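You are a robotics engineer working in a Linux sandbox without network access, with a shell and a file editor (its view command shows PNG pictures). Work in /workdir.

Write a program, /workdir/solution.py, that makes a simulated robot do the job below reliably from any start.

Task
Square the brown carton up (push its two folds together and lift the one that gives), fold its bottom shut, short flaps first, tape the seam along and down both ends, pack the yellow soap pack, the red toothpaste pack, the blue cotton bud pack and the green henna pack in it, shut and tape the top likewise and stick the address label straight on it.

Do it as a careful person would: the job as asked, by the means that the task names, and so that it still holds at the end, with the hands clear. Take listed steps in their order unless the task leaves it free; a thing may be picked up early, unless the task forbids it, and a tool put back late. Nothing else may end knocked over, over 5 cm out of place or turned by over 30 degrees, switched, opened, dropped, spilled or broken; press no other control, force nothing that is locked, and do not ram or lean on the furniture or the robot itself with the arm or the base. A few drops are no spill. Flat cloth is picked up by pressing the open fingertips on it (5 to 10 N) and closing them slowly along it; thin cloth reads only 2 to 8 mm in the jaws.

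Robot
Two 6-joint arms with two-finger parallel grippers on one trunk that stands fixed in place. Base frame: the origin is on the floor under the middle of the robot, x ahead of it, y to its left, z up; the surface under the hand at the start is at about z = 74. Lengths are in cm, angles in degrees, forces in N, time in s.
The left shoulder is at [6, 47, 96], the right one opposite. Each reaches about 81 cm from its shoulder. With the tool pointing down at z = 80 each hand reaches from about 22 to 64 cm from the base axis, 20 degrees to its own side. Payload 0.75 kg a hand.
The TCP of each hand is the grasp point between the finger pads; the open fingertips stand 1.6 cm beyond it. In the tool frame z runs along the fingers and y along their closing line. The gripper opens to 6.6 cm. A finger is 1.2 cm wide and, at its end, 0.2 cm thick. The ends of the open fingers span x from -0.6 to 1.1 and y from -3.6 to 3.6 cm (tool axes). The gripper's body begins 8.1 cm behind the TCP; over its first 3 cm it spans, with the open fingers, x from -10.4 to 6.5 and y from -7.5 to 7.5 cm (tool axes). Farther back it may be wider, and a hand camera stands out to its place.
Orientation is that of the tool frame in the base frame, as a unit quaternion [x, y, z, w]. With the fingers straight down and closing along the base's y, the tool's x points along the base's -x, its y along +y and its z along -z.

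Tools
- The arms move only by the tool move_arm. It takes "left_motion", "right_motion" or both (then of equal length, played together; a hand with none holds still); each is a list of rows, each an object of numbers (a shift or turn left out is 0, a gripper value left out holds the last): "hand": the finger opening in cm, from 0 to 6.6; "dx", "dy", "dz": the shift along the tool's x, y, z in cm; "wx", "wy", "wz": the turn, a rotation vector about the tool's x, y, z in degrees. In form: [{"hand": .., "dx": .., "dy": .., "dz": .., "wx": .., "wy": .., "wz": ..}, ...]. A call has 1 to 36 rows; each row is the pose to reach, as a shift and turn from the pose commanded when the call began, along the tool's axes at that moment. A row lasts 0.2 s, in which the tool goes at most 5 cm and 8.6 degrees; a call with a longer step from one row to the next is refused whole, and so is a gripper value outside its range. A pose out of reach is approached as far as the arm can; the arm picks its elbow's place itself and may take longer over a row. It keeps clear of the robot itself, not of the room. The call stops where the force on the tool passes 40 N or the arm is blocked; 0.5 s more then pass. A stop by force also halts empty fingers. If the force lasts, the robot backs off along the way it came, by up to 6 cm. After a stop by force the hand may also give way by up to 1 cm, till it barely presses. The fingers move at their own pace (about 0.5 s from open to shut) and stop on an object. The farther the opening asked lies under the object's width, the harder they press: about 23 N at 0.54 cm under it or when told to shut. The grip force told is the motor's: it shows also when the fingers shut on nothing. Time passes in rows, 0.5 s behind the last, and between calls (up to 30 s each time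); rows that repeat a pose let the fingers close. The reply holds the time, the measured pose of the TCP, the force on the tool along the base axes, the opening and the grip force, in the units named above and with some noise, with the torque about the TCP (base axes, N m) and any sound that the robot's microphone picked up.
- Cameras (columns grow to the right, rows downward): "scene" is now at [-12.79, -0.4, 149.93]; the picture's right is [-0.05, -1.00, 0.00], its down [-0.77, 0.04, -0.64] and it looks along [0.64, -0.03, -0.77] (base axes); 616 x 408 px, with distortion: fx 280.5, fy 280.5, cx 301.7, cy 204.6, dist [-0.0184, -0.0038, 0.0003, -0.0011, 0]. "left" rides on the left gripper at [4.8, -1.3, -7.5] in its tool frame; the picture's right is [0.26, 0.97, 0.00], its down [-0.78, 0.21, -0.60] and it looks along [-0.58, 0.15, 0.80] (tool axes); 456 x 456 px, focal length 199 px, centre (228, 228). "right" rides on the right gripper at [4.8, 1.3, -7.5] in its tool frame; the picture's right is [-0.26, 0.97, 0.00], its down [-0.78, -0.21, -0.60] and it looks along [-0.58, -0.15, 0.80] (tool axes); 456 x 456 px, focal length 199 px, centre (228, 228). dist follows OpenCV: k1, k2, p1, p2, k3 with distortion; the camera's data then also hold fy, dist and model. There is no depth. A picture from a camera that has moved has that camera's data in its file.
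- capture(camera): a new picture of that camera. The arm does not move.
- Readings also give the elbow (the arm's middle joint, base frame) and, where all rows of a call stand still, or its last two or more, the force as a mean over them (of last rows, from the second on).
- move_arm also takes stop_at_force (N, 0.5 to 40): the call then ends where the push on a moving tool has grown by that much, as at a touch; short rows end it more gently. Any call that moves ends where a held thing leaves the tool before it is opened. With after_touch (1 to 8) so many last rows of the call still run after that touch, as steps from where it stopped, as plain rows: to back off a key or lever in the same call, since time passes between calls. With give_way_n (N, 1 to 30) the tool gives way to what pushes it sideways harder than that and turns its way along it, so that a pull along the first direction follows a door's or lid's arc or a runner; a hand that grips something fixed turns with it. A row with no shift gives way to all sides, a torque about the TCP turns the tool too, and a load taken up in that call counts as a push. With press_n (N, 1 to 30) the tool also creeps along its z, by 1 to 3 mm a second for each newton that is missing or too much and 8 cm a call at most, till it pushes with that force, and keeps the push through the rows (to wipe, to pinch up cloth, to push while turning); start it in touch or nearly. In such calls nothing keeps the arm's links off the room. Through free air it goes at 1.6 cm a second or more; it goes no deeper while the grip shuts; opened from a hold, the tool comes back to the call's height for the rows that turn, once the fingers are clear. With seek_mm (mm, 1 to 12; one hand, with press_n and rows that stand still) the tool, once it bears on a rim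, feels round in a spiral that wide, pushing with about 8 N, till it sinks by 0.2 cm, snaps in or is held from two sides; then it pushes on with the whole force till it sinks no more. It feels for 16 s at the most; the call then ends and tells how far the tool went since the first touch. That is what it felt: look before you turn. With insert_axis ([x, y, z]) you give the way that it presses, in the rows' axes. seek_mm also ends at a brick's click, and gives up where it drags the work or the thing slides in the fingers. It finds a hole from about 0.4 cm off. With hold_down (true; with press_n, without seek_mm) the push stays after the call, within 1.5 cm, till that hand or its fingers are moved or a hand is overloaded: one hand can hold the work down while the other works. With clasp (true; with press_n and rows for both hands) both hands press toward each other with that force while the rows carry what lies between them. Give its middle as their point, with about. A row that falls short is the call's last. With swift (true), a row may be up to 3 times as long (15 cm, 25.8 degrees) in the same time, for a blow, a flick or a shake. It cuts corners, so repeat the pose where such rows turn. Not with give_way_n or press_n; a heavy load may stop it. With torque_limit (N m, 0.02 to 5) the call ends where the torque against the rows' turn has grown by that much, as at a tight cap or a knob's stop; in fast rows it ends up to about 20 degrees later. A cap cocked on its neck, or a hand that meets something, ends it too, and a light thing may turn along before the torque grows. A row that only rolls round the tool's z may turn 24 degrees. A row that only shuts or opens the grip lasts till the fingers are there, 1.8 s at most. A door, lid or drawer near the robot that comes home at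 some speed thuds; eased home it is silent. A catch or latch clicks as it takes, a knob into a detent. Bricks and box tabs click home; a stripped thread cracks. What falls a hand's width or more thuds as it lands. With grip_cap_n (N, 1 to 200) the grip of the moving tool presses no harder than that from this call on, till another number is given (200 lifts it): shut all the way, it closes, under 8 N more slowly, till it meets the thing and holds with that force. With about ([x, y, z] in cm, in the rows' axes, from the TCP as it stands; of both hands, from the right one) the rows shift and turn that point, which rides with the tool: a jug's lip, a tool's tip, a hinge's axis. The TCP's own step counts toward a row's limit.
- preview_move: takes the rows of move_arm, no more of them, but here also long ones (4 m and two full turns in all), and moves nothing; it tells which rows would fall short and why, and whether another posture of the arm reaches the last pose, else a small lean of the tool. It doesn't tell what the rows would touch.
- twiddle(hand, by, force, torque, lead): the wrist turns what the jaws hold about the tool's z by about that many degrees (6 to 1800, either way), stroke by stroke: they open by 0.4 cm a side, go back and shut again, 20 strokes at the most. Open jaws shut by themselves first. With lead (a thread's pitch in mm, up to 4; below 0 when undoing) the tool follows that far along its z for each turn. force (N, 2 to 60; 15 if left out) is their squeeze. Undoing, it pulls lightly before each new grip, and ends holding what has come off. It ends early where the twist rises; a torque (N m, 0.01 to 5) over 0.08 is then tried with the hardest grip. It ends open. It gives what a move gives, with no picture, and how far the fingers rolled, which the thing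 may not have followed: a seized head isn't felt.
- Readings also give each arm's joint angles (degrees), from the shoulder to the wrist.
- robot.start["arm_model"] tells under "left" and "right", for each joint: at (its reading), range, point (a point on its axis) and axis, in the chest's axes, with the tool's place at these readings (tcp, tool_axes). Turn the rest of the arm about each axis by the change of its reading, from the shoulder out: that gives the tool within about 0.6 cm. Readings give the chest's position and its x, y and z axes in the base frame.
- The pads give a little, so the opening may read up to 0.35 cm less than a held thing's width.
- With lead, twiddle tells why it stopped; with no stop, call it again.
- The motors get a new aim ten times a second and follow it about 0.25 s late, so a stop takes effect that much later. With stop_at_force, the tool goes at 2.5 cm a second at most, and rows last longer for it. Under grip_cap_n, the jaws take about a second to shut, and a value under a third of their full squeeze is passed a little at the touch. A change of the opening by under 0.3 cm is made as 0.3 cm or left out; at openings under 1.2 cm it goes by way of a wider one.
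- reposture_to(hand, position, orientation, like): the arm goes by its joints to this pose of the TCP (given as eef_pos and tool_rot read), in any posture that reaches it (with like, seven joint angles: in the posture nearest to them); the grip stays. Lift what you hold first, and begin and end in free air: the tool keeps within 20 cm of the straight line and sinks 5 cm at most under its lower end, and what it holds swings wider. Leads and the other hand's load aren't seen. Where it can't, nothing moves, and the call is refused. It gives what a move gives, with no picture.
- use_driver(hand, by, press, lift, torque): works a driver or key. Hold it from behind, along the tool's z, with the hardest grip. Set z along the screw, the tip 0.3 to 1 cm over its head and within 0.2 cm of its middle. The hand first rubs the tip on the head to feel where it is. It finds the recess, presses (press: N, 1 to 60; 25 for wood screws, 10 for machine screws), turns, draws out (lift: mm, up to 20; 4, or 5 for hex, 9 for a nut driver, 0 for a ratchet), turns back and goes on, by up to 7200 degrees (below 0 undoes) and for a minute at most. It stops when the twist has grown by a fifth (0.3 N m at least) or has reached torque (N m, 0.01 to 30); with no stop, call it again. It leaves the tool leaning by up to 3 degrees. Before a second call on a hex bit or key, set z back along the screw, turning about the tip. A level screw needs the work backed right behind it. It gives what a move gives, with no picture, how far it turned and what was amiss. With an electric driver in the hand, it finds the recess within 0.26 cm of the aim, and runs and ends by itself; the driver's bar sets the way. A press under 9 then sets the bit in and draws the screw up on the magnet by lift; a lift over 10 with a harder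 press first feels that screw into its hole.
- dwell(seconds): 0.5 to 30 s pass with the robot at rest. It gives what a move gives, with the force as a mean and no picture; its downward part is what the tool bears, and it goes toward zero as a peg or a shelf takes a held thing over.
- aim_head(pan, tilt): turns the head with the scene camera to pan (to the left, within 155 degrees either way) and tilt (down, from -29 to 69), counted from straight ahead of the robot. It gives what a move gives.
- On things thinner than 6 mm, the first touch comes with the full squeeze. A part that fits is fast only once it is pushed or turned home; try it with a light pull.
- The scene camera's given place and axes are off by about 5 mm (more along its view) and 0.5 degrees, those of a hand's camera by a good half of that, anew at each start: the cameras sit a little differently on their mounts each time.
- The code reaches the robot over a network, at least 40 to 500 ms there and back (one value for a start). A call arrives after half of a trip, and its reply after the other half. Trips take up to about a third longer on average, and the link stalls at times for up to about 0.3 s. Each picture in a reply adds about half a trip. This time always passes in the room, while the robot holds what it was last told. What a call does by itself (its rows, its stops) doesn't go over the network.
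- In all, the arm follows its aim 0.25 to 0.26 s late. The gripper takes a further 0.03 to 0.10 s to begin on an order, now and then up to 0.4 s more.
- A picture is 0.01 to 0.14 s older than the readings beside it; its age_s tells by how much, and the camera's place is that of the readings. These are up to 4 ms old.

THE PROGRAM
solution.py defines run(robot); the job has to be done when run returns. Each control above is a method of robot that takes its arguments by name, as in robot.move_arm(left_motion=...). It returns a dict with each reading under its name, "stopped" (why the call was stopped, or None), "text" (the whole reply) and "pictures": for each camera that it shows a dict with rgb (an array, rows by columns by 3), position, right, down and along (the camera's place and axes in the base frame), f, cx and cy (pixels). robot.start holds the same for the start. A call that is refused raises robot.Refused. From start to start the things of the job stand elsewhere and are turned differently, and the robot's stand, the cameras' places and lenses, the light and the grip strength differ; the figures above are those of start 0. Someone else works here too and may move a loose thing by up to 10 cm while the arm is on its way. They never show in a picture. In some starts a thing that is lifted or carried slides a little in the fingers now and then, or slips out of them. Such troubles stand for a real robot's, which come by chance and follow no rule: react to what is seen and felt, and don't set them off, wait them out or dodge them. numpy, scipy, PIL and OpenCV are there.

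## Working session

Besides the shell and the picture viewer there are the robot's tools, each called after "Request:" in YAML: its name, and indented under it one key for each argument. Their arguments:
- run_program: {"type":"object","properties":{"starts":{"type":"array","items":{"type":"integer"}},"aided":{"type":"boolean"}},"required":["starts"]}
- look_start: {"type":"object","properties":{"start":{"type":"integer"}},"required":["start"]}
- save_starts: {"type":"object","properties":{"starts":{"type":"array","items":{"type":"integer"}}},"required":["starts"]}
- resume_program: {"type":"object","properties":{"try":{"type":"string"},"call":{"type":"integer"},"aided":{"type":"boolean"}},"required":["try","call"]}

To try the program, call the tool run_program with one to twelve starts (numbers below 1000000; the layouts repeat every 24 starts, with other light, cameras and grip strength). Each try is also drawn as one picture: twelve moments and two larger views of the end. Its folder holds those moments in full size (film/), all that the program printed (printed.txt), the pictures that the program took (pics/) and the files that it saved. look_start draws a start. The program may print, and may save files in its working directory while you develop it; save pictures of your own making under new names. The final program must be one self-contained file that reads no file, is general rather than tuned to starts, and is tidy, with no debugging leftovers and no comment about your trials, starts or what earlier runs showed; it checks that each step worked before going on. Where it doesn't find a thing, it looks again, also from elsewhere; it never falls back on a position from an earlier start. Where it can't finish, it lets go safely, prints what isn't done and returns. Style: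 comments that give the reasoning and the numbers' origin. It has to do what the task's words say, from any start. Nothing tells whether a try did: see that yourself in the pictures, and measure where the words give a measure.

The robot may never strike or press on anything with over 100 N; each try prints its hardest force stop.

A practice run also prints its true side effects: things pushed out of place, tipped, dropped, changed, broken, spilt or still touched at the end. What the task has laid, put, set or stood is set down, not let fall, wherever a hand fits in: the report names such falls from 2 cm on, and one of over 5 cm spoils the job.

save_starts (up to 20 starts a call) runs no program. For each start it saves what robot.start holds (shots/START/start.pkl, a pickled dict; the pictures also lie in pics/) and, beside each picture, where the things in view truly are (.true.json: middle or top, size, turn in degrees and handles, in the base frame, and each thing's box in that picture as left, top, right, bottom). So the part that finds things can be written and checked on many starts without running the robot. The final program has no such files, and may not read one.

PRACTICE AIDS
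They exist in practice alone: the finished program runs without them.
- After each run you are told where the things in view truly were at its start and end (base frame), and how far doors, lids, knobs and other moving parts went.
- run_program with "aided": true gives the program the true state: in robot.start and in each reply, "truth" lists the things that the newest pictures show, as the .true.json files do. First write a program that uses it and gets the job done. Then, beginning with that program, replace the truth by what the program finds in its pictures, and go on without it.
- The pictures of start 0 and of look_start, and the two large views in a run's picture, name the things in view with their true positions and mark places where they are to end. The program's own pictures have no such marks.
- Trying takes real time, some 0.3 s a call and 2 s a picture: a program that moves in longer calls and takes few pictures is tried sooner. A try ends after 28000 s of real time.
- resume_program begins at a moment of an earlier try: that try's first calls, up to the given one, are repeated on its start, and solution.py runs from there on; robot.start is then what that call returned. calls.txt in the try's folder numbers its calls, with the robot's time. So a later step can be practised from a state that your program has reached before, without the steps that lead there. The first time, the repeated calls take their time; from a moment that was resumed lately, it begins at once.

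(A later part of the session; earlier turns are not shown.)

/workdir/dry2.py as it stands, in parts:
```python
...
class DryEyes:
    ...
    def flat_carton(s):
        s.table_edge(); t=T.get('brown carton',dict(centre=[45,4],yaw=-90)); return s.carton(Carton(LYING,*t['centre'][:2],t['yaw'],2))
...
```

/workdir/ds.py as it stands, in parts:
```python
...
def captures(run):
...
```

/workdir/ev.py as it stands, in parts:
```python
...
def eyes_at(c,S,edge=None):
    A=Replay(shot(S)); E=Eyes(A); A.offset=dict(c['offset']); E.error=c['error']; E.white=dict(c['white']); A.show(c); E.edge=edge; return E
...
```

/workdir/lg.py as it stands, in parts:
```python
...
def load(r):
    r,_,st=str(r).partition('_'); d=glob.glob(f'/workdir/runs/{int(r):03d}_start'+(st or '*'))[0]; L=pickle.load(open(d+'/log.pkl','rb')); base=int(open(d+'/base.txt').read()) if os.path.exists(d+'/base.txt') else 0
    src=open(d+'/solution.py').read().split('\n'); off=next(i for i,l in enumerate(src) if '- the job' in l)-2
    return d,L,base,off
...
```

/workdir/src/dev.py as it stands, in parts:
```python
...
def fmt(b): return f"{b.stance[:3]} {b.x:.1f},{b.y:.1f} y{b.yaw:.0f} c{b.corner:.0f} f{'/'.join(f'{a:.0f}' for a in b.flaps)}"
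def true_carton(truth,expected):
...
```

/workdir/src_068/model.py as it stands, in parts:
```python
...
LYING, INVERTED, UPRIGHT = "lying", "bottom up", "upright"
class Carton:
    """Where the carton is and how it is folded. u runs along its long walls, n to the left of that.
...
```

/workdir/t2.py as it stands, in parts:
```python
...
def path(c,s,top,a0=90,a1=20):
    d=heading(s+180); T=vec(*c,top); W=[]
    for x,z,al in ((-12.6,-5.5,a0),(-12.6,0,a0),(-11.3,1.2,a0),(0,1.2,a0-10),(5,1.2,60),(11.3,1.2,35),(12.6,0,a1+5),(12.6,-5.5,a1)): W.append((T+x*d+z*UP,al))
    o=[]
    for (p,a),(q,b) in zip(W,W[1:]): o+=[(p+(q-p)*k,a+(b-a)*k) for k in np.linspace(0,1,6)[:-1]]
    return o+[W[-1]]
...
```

```bash
cd /workdir && for a in "69_7 419 428" "69_5 338 372" "69_8 305 312"; do python3 lg.py $a a | sed -E 's/ (bbf|fbf|lbf|rbf|lw)[0-9]+//g' | cut -c1-200 | grep -v -E "repost|withdraw"; echo; done
```

```text
419 fold_top:456  l[25.6 -0.6 91.9]e[ 0.1 -0.  -0.6]o0.0 r[ 54.3 -17.9  92.3]e[-0.4  0.4 -0.2]o6.6 C[35.0, -18.5, 79.0]y149t90 btf-42 ftf-50
420 fold_top:457  l[28.1 -2.  89.1]e[-0.   0.1  0.1]o0.0 r[ 54.5 -18.3  88.4]e[ 0.2 -0.3 -0.1]o6.6 C[35.0, -18.5, 79.0]y149t90 btf-42 ftf-50
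421 fold_top:458  l[34.  -6.1 82.3]e[ 1.8 -1.   3.7]o0.0 r[ 51.1 -16.4  82.2]e[ 1.5 -1.2  0.9]o6.5 C[32.9, -17.4, 79.0]y149t90 btf-42 ltf28 rtf104
422 fold_top:460  r[ 49.9 -15.6  81.3]e[ 0.3 -0.4 -0. ]o0.5 C[32.9, -17.4, 79.0]y149t90 btf-42 ltf32 rtf104
423 fold_top:461  r[ 50.1 -15.8  92.7]e[ 0.6 -0.6 -0.8]o6.0 C[32.5, -17.2, 79.0]y149t90 btf-42 ftf-50 ltf18 rtf104
424 fold_lon:442  r[ 53.1 -27.4  98.4]e[ 0.2 -0.3 -0.3]o0.0 C[32.5, -17.2, 79.0]y149t90 btf-42 ftf-50 rtf104
426 fold_lon:442  r[ 25.8 -25.3  96.3]e[-0.1 -0.   0.3]o0.0 C[32.5, -17.1, 79.0]y149t90 btf-42 ftf-50 rtf104
427 fold_lon:443  r[ 28.8 -21.2  85.8]e[ 0.4 -0.3 -0.2]o0.0 C[32.5, -17.1, 79.0]y149t90 btf-42 ftf-50 rtf104
428 fold_lon:444  STOP 20 (right hand): the force on the tool passed r[ 35.8 -14.1  85.8]e[0. 0. 0.]o1.0 C[36.7, -13.9, 79.0]y167t90 btf-42 ltf18 rtf104

338 fold_top:456  l[25.7 -1.2 92.1]e[ 0.1 -0.6 -0.4]o0.0 r[ 54.3 -18.2  92.6]e[-0.3  0.6  0.1]o6.6 C[34.5, -17.8, 79.0]y149t90 btf-42 ftf-48
339 fold_top:457  l[28.4 -1.9 89.2]e[0.2 0.3 0.2]o0.0 r[ 54.3 -18.7  88.3]e[ 0.1 -0.3 -0.2]o6.6 C[34.5, -17.8, 79.0]y149t90 btf-42
340 fold_top:458  l[34.6 -5.9 83. ]e[ 2.4 -0.6  4.5]o0.0 r[ 50.2 -16.1  81.8]e[ 0.7 -0.6  0.5]o6.6 C[34.6, -18.1, 79.0]y149t90 btf-42 ltf125 rtf104
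341 fold_top:460  STOP 1 (right hand): the held thing left the tool; r[ 49.3 -15.1  81.3]e[0. 0. 0.]o0.8 C[34.4, -18.0, 79.0]y149t90 btf-42 ltf167 rtf103
342 fold_top:460  STOP 1 (right hand): the held thing left the tool; r[ 49.4 -15.2  81.4]e[0. 0. 0.]o0.5 C[34.4, -18.0, 79.0]y149t90 btf-42 ltf172 rtf103
343 fold_top:460  r[ 49.3 -15.1  81.4]e[-0.1  0.5  0.2]o0.7 C[34.3, -18.0, 79.0]y149t90 btf-42 ltf168 rtf102
344 fold_top:460  STOP 1 (right hand): the held thing left the tool; r[ 49.4 -15.1  81.5]e[0. 0. 0.]o0.5 C[34.3, -18.0, 79.0]y149t90 btf-42 ltf172 rtf102
345 fold_top:460  r[ 49.3 -15.2  81.5]e[-0.1  0.3  0.2]o0.5 C[34.3, -18.1, 79.0]y149t90 btf-42 ltf172 rtf102
346 fold_top:460  r[ 49.4 -15.2  81.6]e[-0.   0.3  0.3]o0.5 C[34.4, -18.1, 79.0]y149t90 btf-42 ltf172 rtf101
347 fold_top:461  r[ 50.  -16.   93.6]e[ 0.5 -0.4  0.1]o6.0 C[34.4, -18.1, 79.0]y149t90 btf-42 ftf-48 ltf105 rtf100
348 fold_lon:442  r[ 52.5 -27.4  99.5]e[ 0.1 -0.2  0.7]o0.0 C[34.4, -18.1, 79.0]y149t90 btf-42 ftf-48 ltf105 rtf100
350 fold_lon:442  r[ 25.4 -25.4  96.3]e[-0.2 -0.1  0.4]o0.0 C[34.4, -18.1, 79.0]y149t90 btf-42 ftf-48 ltf105 rtf99
351 fold_lon:443  r[ 28.3 -21.2  85.5]e[ 0.1 -0.1 -0.5]o0.0 C[34.4, -18.1, 79.0]y149t90 btf-42 ftf-48 ltf105 rtf99
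352 fold_lon:444  r[ 33.7 -12.1  82.7]e[-0.1 -0.4 -0.9]o0.0 C[36.7, -12.1, 79.0]y149t90 btf-42 ftf-31 ltf105 rtf97
353 step:470  r[ 32.8 -13.1  81. ]e[-0.3 -0.5 -0.9]o0.0 C[36.7, -12.1, 79.0]y149t90 btf-42 ftf-35 ltf105 rtf97
354 step:471  l[ 32.8   0.2 101.5]e[1.5 0.6 4.1]o0.0 C[36.7, -12.1, 79.0]y149t90 ftf-35 ltf105 rtf60
355 fold_lon:442  l[ 40.3  -3.7 105.7]e[1.4 1.  5.4]o0.0 C[36.7, -12.1, 79.0]y149t90 ftf-35 ltf105 rtf60
357 fold_lon:442  l[48.   4.2 95.9]e[-0.1  0.5 -0.6]o0.0 C[36.7, -12.1, 79.0]y149t90 btf-42 ftf-35 ltf105 rtf60
358 fold_lon:443  l[45.9 -0.1 86.9]e[0.4 0.5 0.3]o0.0 C[35.2, -13.8, 79.0]y147t90 btf-66 ftf-31 ltf105 rtf60
359 fold_lon:444  l[ 41.1 -10.   87.1]e[ 1.9 -0.3  4.5]o0.0 C[36.5, -15.0, 79.0]y147t90 btf6 ftf-31 ltf105 rtf60
360 step:475 dwell C[36.6, -15.0, 79.0]y147t90 btf6 ftf-32 ltf104 rtf60
361 step:477  l[40.9 -7.7 87.9]e[-0.   0.3 -1.2]o0.0 r[ 32.8 -13.7  88. ]e[-0.1 -0.3 -1.2]o0.0 C[38.3, -13.1, 79.0]y153t90 btf6 ftf-23 ltf104 rtf60
362 step:478  l[44.4 -2.  93.2]e[-0.2  0.1 -1. ]o0.0 r[ 29.1 -19.4  93.4]e[-0.1  0.  -0.8]o0.0 C[38.3, -13.1, 79.0]y153t90 btf-10 ftf-35 ltf104 rtf60
363 step:479  l[ 61.4  13.8 110.2]e[-0.1  0.  -0.8]o0.0 r[ 32.5 -20.5  94.9]e[ 0.1  0.  -0.5]o0.0 C[38.3, -13.1, 79.0]y153t90 btf-10 ftf-35 ltf104 rtf60
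366 step:479  l[ 40.   45.5 102.5]e[-0.5 -0.5  0.1]o0.0 r[ 40.7 -46.  101.7]e[ 0.3  0.  -0.8]o0.0 C[38.3, -13.1, 79.0]y153t90 ftf-35 ltf104
367 carton:-113 scene C[38.3, -13.1, 79.0]y153t90 ftf-35 ltf104
368 fold_top:456  l[28.   3.2 92.3]e[ 0.1 -0.2 -0.1]o0.0 r[ 57.  -12.8  91.5]e[-0.1  0.2 -0.6]o6.6 C[38.3, -13.1, 79.0]y153t90 btf-10 ftf-35 ltf104 rtf60
369 fold_top:457  l[30.9  2.5 88.9]e[ 0.3  0.4 -0.1]o0.0 r[ 57.9 -12.5  86.9]e[ 0.2 -0.3 -1.5]o6.6 C[38.3, -13.1, 79.0]y153t90 btf-10 ftf-35 ltf104 rtf60
370 fold_top:458  l[37.6 -1.2 82.9]e[ 2.5 -0.6  4. ]o0.0 r[ 53.  -10.1  81. ]e[ 0.1 -0.5 -0.2]o6.6 C[38.3, -13.1, 79.0]y153t90 btf-10 ltf129 rtf104
371 fold_top:460  STOP 2 (right hand): the held thing left the tool; r[52.5 -9.4 80.9]e[0. 0. 0.]o0.6 C[38.0, -13.0, 79.0]y154t90 btf-10 ltf172 rtf103
372 fold_top:460  r[52.5 -9.4 81. ]e[-0.4  0.2 -0.2]o0.6 C[38.0, -13.0, 79.1]y154t90 btf-10 ltf172 rtf103

306 step:414  l[ 40.5  46.  102.3]e[ 0.  -0.  -0.2]o0.0 r[ 40.4 -46.1 102.8]e[-0.  -0.1  0.4]o6.6 C[34.7, -18.2, 79.0]y148t90 ftf-50
307 carton:-113 scene C[34.7, -18.2, 79.0]y148t90 ftf-50
308 fold_top:456  l[25.5 -0.5 92.4]e[-0.4 -0.1 -0.1]o0.0 r[ 54.9 -18.3  92.5]e[0.1 0.2 0. ]o6.6 C[34.7, -18.2, 79.0]y148t90 btf-39 ftf-50
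309 fold_top:457  l[28.8 -1.8 88.9]e[ 0.3  0.2 -0.1]o0.0 r[ 54.5 -18.5  88.3]e[ 0.1 -0.2 -0.1]o6.6 C[34.7, -18.2, 79.0]y148t90 btf-39 ftf-50
310 fold_top:458  l[35.2 -5.9 82.7]e[ 2.6 -0.8  4.2]o0.0 r[ 50.2 -15.9  81.8]e[ 0.5 -0.5  0.5]o6.6 C[35.0, -18.6, 79.0]y148t90 btf-39 ltf124 rtf104
311 fold_top:460  r[ 49.5 -15.4  81.1]e[-0.2  0.1 -0.1]o0.7 C[34.6, -18.5, 79.0]y147t90 btf-39 ltf171 rtf104
312 fold_top:461  r[ 49.7 -15.9  92.6]e[ 0.  -0.5 -0.8]o6.0 C[34.6, -18.5, 79.0]y147t90 btf-39 ftf-50 ltf103 rtf104
```

```bash
cd /workdir && cat > exp/a1.py <<'E'
import sys; sys.path.insert(0,'/workdir')
from lg import *
d,L,base,off=load('69_5')
e=L[413]; print({k:v for k,v in e.items() if 'reach' in k or k in('stopped',)}, [k for k in e if not k.startswith(('left_','right_'))]); print(L[340]['stopped'])
exec(open('/workdir/ev.py').read())
for c in captures('69_7'):
    if c['who']=='flat_carton':
        E=eyes_at(c,7); print(c['n'],fmt(E.flat_carton()),fmt(true_carton(c['truth'],Carton(LYING,0,0,-90,2))))
E
python3 exp/a1.py; sed -n 412,416p runs/069_start5/calls.txt | cut -c1-400
```

```text
{'stopped': None, 'right hand out of reach, approached as far as the arm can': "row 2 (row 2: the arm can't take that pose from this posture; short by 1.7 cm and 1.0 degrees)"} ['stopped', 't', 'right hand out of reach, approached as far as the arm can', "left joints allow a turn about the tool's z of", "right joints allow a turn about the tool's z of", 'chest position', 'chest axes', 'head pan, tilt', 'stops so far', 'truth', 'bias', 'offset', 'error', 'white', 'call', 'args', 'cmd0', 'memo', 'stack']
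stopped in row 1 (right hand): the held thing left the tool; the commanded pose is now the measured one
412 869.4 s reposture_to
413 869.5 s capture
414 870.7 s move_arm
415 871.5 s move_arm
416 872.8 s move_armTraceback (most recent call last):
  File "/workdir/exp/a1.py", line 8, in <module>
    E=eyes_at(c,7); print(c['n'],fmt(E.flat_carton()),fmt(true_carton(c['truth'],Carton(LYING,0,0,-90,2))))
                                                      ~~~^^^^^^^^^^^^^^^^^^^^^^^^^^^^^^^^^^^^^^^^^^^^^^^^^
  File "<string>", line 6, in fmt
AttributeError: 'NoneType' object has no attribute 'stance'
```

```bash
cd /workdir && wc -l src/*.py && cat mk.sh
```

```text
   296 src/core.py
    71 src/dbg.py
   145 src/dev.py
   469 src/eyes.py
   809 src/job.py
    98 src/model.py
  1888 total
#!/bin/bash
# mk.sh [see|verb] [RUN STAGE] [LAST] : builds solution.py for development
cd /workdir; M=$1
python3 - "$@" <<'P' > exp/_cfg.py
import sys,glob,pickle,os
a=sys.argv[1:]
if a[0]=='verb': print('VERB=True')
if len(a)>2 and a[1]!='-':
    r,_,st=a[1].partition('_'); d=glob.glob(f'runs/{int(r):03d}_start'+(st or '*'))[0]; L=pickle.load(open(d+'/log.pkl','rb')); base=int(open(d+'/base.txt').read()) if os.path.exists(d+'/base.txt') else 0
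    k,e=next((k,e) for k,e in enumerate(L) if e.get('memo') and e['memo'][0]==int(a[2]))
    print(f"STATE={e['memo'][1]!r}\nBASE={base+k+1}\nFIRST={a[2]}"); print('resume',d,base+k+1,file=sys.stderr)
if len(a)>3: print(f'LAST={a[3]}')
P
E=src/eyes.py; [ -f $E ] || E=
cat src/core.py src/model.py $E src/job.py src/dev.py exp/_cfg.py $EXTRA > solution.py; python3 -m py_compile solution.py
```

```bash
cd /workdir && cat src/core.py
```

```text
import copy
import math
from functools import partial
import numpy as np
import cv2
from scipy.spatial.transform import Rotation as Rot
from scipy.optimize import least_squares, minimize

UP = np.array([0.0, 0.0, 1.0])
SHOULDER = {"left": np.array([6.0, 47.0, 96.0]), "right": np.array([6.0, -47.0, 96.0])}
SIDE = {"left": 1.0, "right": -1.0}


def vec(*a):
    return np.array(a, float)


def unit(v):
    v = np.asarray(v, float)
    return v / np.linalg.norm(v)


def sin(deg):
    return math.sin(math.radians(deg))


def cos(deg):
    return math.cos(math.radians(deg))


def wrap(deg, period=360):
    return (deg + period / 2) % period - period / 2


def azimuth(v):
    return math.degrees(math.atan2(v[1], v[0]))


def level(v):
    return v * vec(1, 1, 0)


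def turn(axis, deg):
    return rotation(unit(axis) * deg)


def rotation(degrees):
    """The matrix of a rotation vector."""
    return cv2.Rodrigues(np.radians(degrees))[0]


def heading(deg):
    return vec(math.cos(math.radians(deg)), math.sin(math.radians(deg)), 0)


def frame_zy(z, y):
    """Tool axes with the fingers along z and their closing line as near y as can be."""
    z = unit(z)
    y = unit(np.asarray(y, float) - z * np.dot(y, z))
    return np.column_stack([np.cross(y, z), y, z])


def aim(toward, dip, roll=0.0):
    """Tool axes: fingers toward the azimuth, dip degrees under the level, closing level at roll 0
    (the hand's camera is then under the fingers)."""
    h = heading(toward)
    z = h * math.cos(math.radians(dip)) - UP * math.sin(math.radians(dip))
    return frame_zy(z, np.cross(UP, h)) @ turn([0, 0, 1], roll)


def angle_between(Ra, Rb):
    return math.degrees(Rot.from_matrix(Ra.T @ Rb).magnitude())


# Link lengths and joint ranges as in robot.start["arm_model"]; the wrist's three axes meet.
UPPER, FORE, HAND, CRANK = 30.58, 30.0, 20.0, 11.23
JOINT_LO = vec(-175, -104, 2, -175, -105, -175)
JOINT_HI = vec(175, 70, 178, 175, 126, 175)


def arm_postures(side, p, R):
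    """Joint angles (wrist plain, wrist flipped) that give the pose, or the nearest one in reach, and the reach to spare in cm."""
    w = p - HAND * R[:, 2] - SHOULDER[side]
    az = math.degrees(math.atan2(w[1], w[0]))
    d = np.linalg.norm(w)
    spare = UPPER + FORE - d
    d = min(d, UPPER + FORE - 0.3)
    bend = math.degrees(math.acos(np.clip((d * d - UPPER ** 2 - FORE ** 2) / (2 * UPPER * FORE), -1, 1)))
    lead = math.degrees(math.atan2(FORE * math.sin(math.radians(bend)), UPPER + FORE * math.cos(math.radians(bend))))
    q2 = math.degrees(math.atan2(math.hypot(w[0], w[1]), w[2])) - lead - CRANK
    q3 = bend + CRANK
    M = aim(az, q2 + q3 - 90).T @ R
    a, b, c = Rot.from_matrix(M).as_euler("ZYZ", degrees=True)
    s = -SIDE[side]
    return [vec(s * az, q2, q3, s * wrap(a + k), sign * b, s * wrap(c + k)) for k, sign in ((0, 1), (180, -1))], spare


def posture(side, p, R, near=None, margin=0.0):
    """The joint angles for a pose that lie nearest to the given ones, within the joints' ranges."""
    both, spare = arm_postures(side, p, R)
    fit = [q for q in both if (q > JOINT_LO + margin).all() and (q < JOINT_HI - margin).all()]
    if spare < margin - 4 or not fit:
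        raise OutOfReach(f"the {side} hand can't reach {np.round(p)}")
    return fit[0] if near is None else min(fit, key=lambda q: np.abs(q - near).sum())


def leeway(side, poses):
    """For the wrist plain and flipped: the joint angles at the first pose, and how many degrees the
    joints keep from their stops on the way through all."""
    q = np.array([arm_postures(side, w[0], w[1])[0] for w in poses])
    q = np.unwrap(q, period=360, axis=0)
    return [(q[0, k], np.minimum(q[:, k] - JOINT_LO, JOINT_HI - q[:, k]).min()) for k in (0, 1)]


def posture_for(side, poses, near):
    """The nearest posture at the first pose, unless the other leaves clearly more room for the rest."""
    posture(side, *poses[0][:2])
    return min(leeway(side, poses), key=lambda w: np.abs(w[0] - near).sum() + 100 * max(0, 12 - w[1]))[0]


class Trouble(Exception):
    """A step did not go as planned."""


class OutOfReach(Trouble):
    pass


class Arms:
    """Turns paths in the base frame into move_arm rows. Each joint's reading is off by a fixed offset. The
    joints are soft too: each trails its aim by its friction and sags by a slowly changing bias. Either
    makes a centimetre or more at the hand, so the rows allow for all three."""

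    FRICTION = vec(0.15, 0.5, 0.45, 0.4, 0.3, 0.3)      # degrees, half the gap between coming from either side

    def __init__(self, robot):
        self.robot = robot
        self.last = robot.start
        self.offset = {side: np.zeros(6) for side in SIDE}      # true joint angles less their readings
        self.cmd = {side: self.pose(side) for side in SIDE}     # where each hand is meant to be
        self.sent = dict(self.cmd)                              # what the robot was told for that
        self.bias = {side: np.zeros(6) for side in SIDE}
        self.drag = {side: np.zeros(6) for side in SIDE}        # the way each joint last turned, -1 to 1
        self.loaded = False
        self.heard = ""

    def call(self, control, **arguments):
        try:
            self.last = control(**arguments)
        except self.robot.Refused as refusal:
            raise Trouble(refusal) from None

    def reading(self, side):
        return vec(*self.last[side + "_eef_pos"]), Rot.from_quat(self.last[side + "_tool_rot"]).as_matrix()

    def pose(self, side):
        return arm_chain(side, self.angles(side, self.reading(side)) + self.offset[side])[:2]

    def correct(self, side, offset):
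        self.cmd[side] = arm_chain(side, self.angles(side, self.cmd[side]) + offset - self.offset[side])[:2]
        self.offset[side] = offset

    def joints(self, side):
        return np.delete(vec(*self.last[side + "_joint angles"]), 2)

    def opening(self, side):
        return self.last[side + "_opening"]

    def angles(self, side, pose, near=None):
        return posture(side, *pose[:2], near=self.joints(side) if near is None else near, margin=-20)

    def lead(self, side, q0, q1):
        """The pose to ask for, so that the joints go from q0 to q1."""
        self.drag[side] = np.clip(self.drag[side] + (q1 - q0) / 0.15, -1, 1)
        return arm_chain(side, q1 - self.offset[side] - self.bias[side] + self.FRICTION * self.drag[side])[:2]

    def trim(self, side):
        """Learns the bias from a hand that hangs free."""
        lag = self.angles(side, self.reading(side)) - self.angles(side, self.sent[side])
        self.bias[side] = np.clip(lag + self.FRICTION * self.drag[side], -4, 4)

    def play(self, paths, **options):
        """paths: {side: [(p, R, opening), ...]}, one entry a row. Returns why it stopped, or None."""
        n = max(len(path) for path in paths.values())
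        paths = {side: path + path[-1:] * (n - len(path)) for side, path in paths.items()}
        done = min(n, 36)
        motions, ends = {}, {}
        for side, path in paths.items():
            p0, R0 = self.sent[side]
            q = self.angles(side, self.cmd[side])
            motions[side + "_motion"] = rows = []
            for row in path[:done]:
                q, before = self.angles(side, row, q), q
                p, R = ends[side] = self.lead(side, before, q)
                shift, swing = R0.T @ (p - p0), Rot.from_matrix(R0.T @ R).as_rotvec(degrees=True)
                rows.append(dict(zip(("dx", "dy", "dz", "wx", "wy", "wz"), map(float, (*shift, *swing)))))
                if row[2] is not None:
                    rows[-1]["hand"] = float(row[2])
        self.call(self.robot.move_arm, **motions, **options)
        self.heard += str(self.last.get("heard", ""))
        why = self.last["stopped"] or next((key for key in self.last if "out of reach" in key), None)
        for side, path in paths.items():
            self.cmd[side], self.sent[side] = (self.pose(side), self.reading(side)) if why else (path[done - 1][:2], ends[side])
        if why and "left the tool" in why and not self.loaded:
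            # Card that slides off the fingers is told as a lost load. Go on from the nearest row.
            done = 1 + min(range(done), key=lambda k: sum(
                np.linalg.norm(path[k][0] - self.cmd[side][0]) + angle_between(path[k][1], self.cmd[side][1]) / 5
                for side, path in paths.items()))
            why = self.go(step=1.5, swing=3, options=options, **{side: path[done - 1] for side, path in paths.items()})
        if why or done == n:
            return why
        return self.play({side: path[done:] for side, path in paths.items()}, **options)

    def travel(self, then={}, **goals):
        """Through free air by the joints, so that the wrist never has to spin round a straight line.
        then: the poses that are to follow; the wrist arrives in the posture that can go through them."""
        ways = {}
        for side, (p, R, *grip) in goals.items():
            q0 = self.angles(side, self.cmd[side])
            q1 = posture_for(side, [(p, R)] + then.get(side, []), q0)
            fine = [arm_chain(side, q0 + (q1 - q0) * k)[:2] for k in np.linspace(0, 1, 21)]
            n = 20 * max(max(np.linalg.norm(a[0] - b[0]) / 3.5, angle_between(a[1], b[1]) / 7) for a, b in zip(fine, fine[1:]))
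            n = max(1, math.ceil(max(n, np.abs(q1 - q0).max() / 12)))
            # The first row is short, as it also takes up the change of lead.
            ways[side] = [(q0 + (q1 - q0) * i / n, grip[0] if grip else None) for i in (0.2, *range(1, n + 1))]
        rows = lambda side, way: [(*arm_chain(side, q)[:2], grip) for q, grip in way]
        straight = lambda step: abs(step[0][4]) < 14
        while any(ways.values()):
            # Rows can't lead through a straight wrist, where two of its axes fall together.
            bent = {side: next((i for i, step in enumerate(way) if straight(step)), len(way)) for side, way in ways.items()}
            if any(bent.values()):
                why = self.play({side: rows(side, ways[side][:n]) for side, n in bent.items() if n})
                if why:
                    return why
            for side, n in bent.items():
                way = ways[side]
                if n < len(way):
                    n = next((i for i in range(n, len(way)) if not straight(way[i]) or i > n + 5), len(way) - 1)
                    self.repost(side, way[n][0])
                ways[side] = way[n + 1:]
        for side in goals:
            self.trim(side)
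        return None

    def repost(self, side, q):
        p, R = self.lead(side, self.joints(side), q)
        self.call(self.robot.reposture_to, hand=side, position=p.tolist(), like=np.insert(q, 2, 0).tolist(),
                  orientation=Rot.from_matrix(R).as_quat().tolist())
        self.cmd[side], self.sent[side] = arm_chain(side, q)[:2], (p, R)

    def go(self, step=3.0, swing=6.5, hold=0, options={}, **goals):
        """Straight moves through the waypoints (p, R[, opening]) of each hand, in step with each other."""
        goals = {side: goal if isinstance(goal, list) else [goal] for side, goal in goals.items()}
        paths = {side: [] for side in goals}
        at = {side: self.cmd[side] for side in goals}
        for k in range(max(len(goal) for goal in goals.values())):
            leg = {side: (*goal[min(k, len(goal) - 1)], None)[:3] for side, goal in goals.items()}
            n = max(1, math.ceil(max(max(np.linalg.norm(p - at[side][0]) / step, angle_between(at[side][1], R) / swing)
                                     for side, (p, R, _) in leg.items())))
            for side, (p, R, grip) in leg.items():
                p0, R0 = at[side]
                w = Rot.from_matrix(R0.T @ R).as_rotvec(degrees=True)
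                # A long first row is split, as it also takes up the change of lead.
                split = [0.2] if k == 0 and step > 1.5 else []
                paths[side] += [(p0 + (p - p0) * i / n, R0 @ rotation(w * i / n), grip)
                                for i in (*split, *range(1, n + 1))]
                at[side] = (p, R)
        return self.play({side: path + path[-1:] * hold for side, path in paths.items()}, **options)

    def wait(self, seconds):
        self.call(self.robot.dwell, seconds=seconds)

    def picture(self, camera):
        return self.robot.capture(camera=camera)["pictures"][camera]


def arm_chain(side, q):
    """The TCP's pose at these joint angles, and each joint's (point, axis)."""
    s = -SIDE[side]
    az = s * q[0]
    h, across = heading(az), heading(az + 90)
    lean = math.radians(q[1] + CRANK)
    elbow = SHOULDER[side] + UPPER * (h * math.sin(lean) + UP * math.cos(lean))
    R3 = aim(az, q[1] + q[2] - 90)
    wrist = elbow + FORE * R3[:, 2]
    R4 = R3 @ turn([0, 0, 1], s * q[3])
    R = R4 @ turn([0, 1, 0], q[4]) @ turn([0, 0, 1], s * q[5])
    joints = [(SHOULDER[side], s * UP), (SHOULDER[side], across), (elbow, across),
              (wrist, s * R3[:, 2]), (wrist, R4[:, 1]), (wrist, s * R[:, 2])]
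    return wrist + HAND * R[:, 2], R, joints


def jacobian(side, q):
    """TCP shift (cm) and turn (rad) for a radian of each joint."""
    p, _, joints = arm_chain(side, q)
    return np.array([np.r_[np.cross(a, p - o), a] for o, a in joints]).T
```

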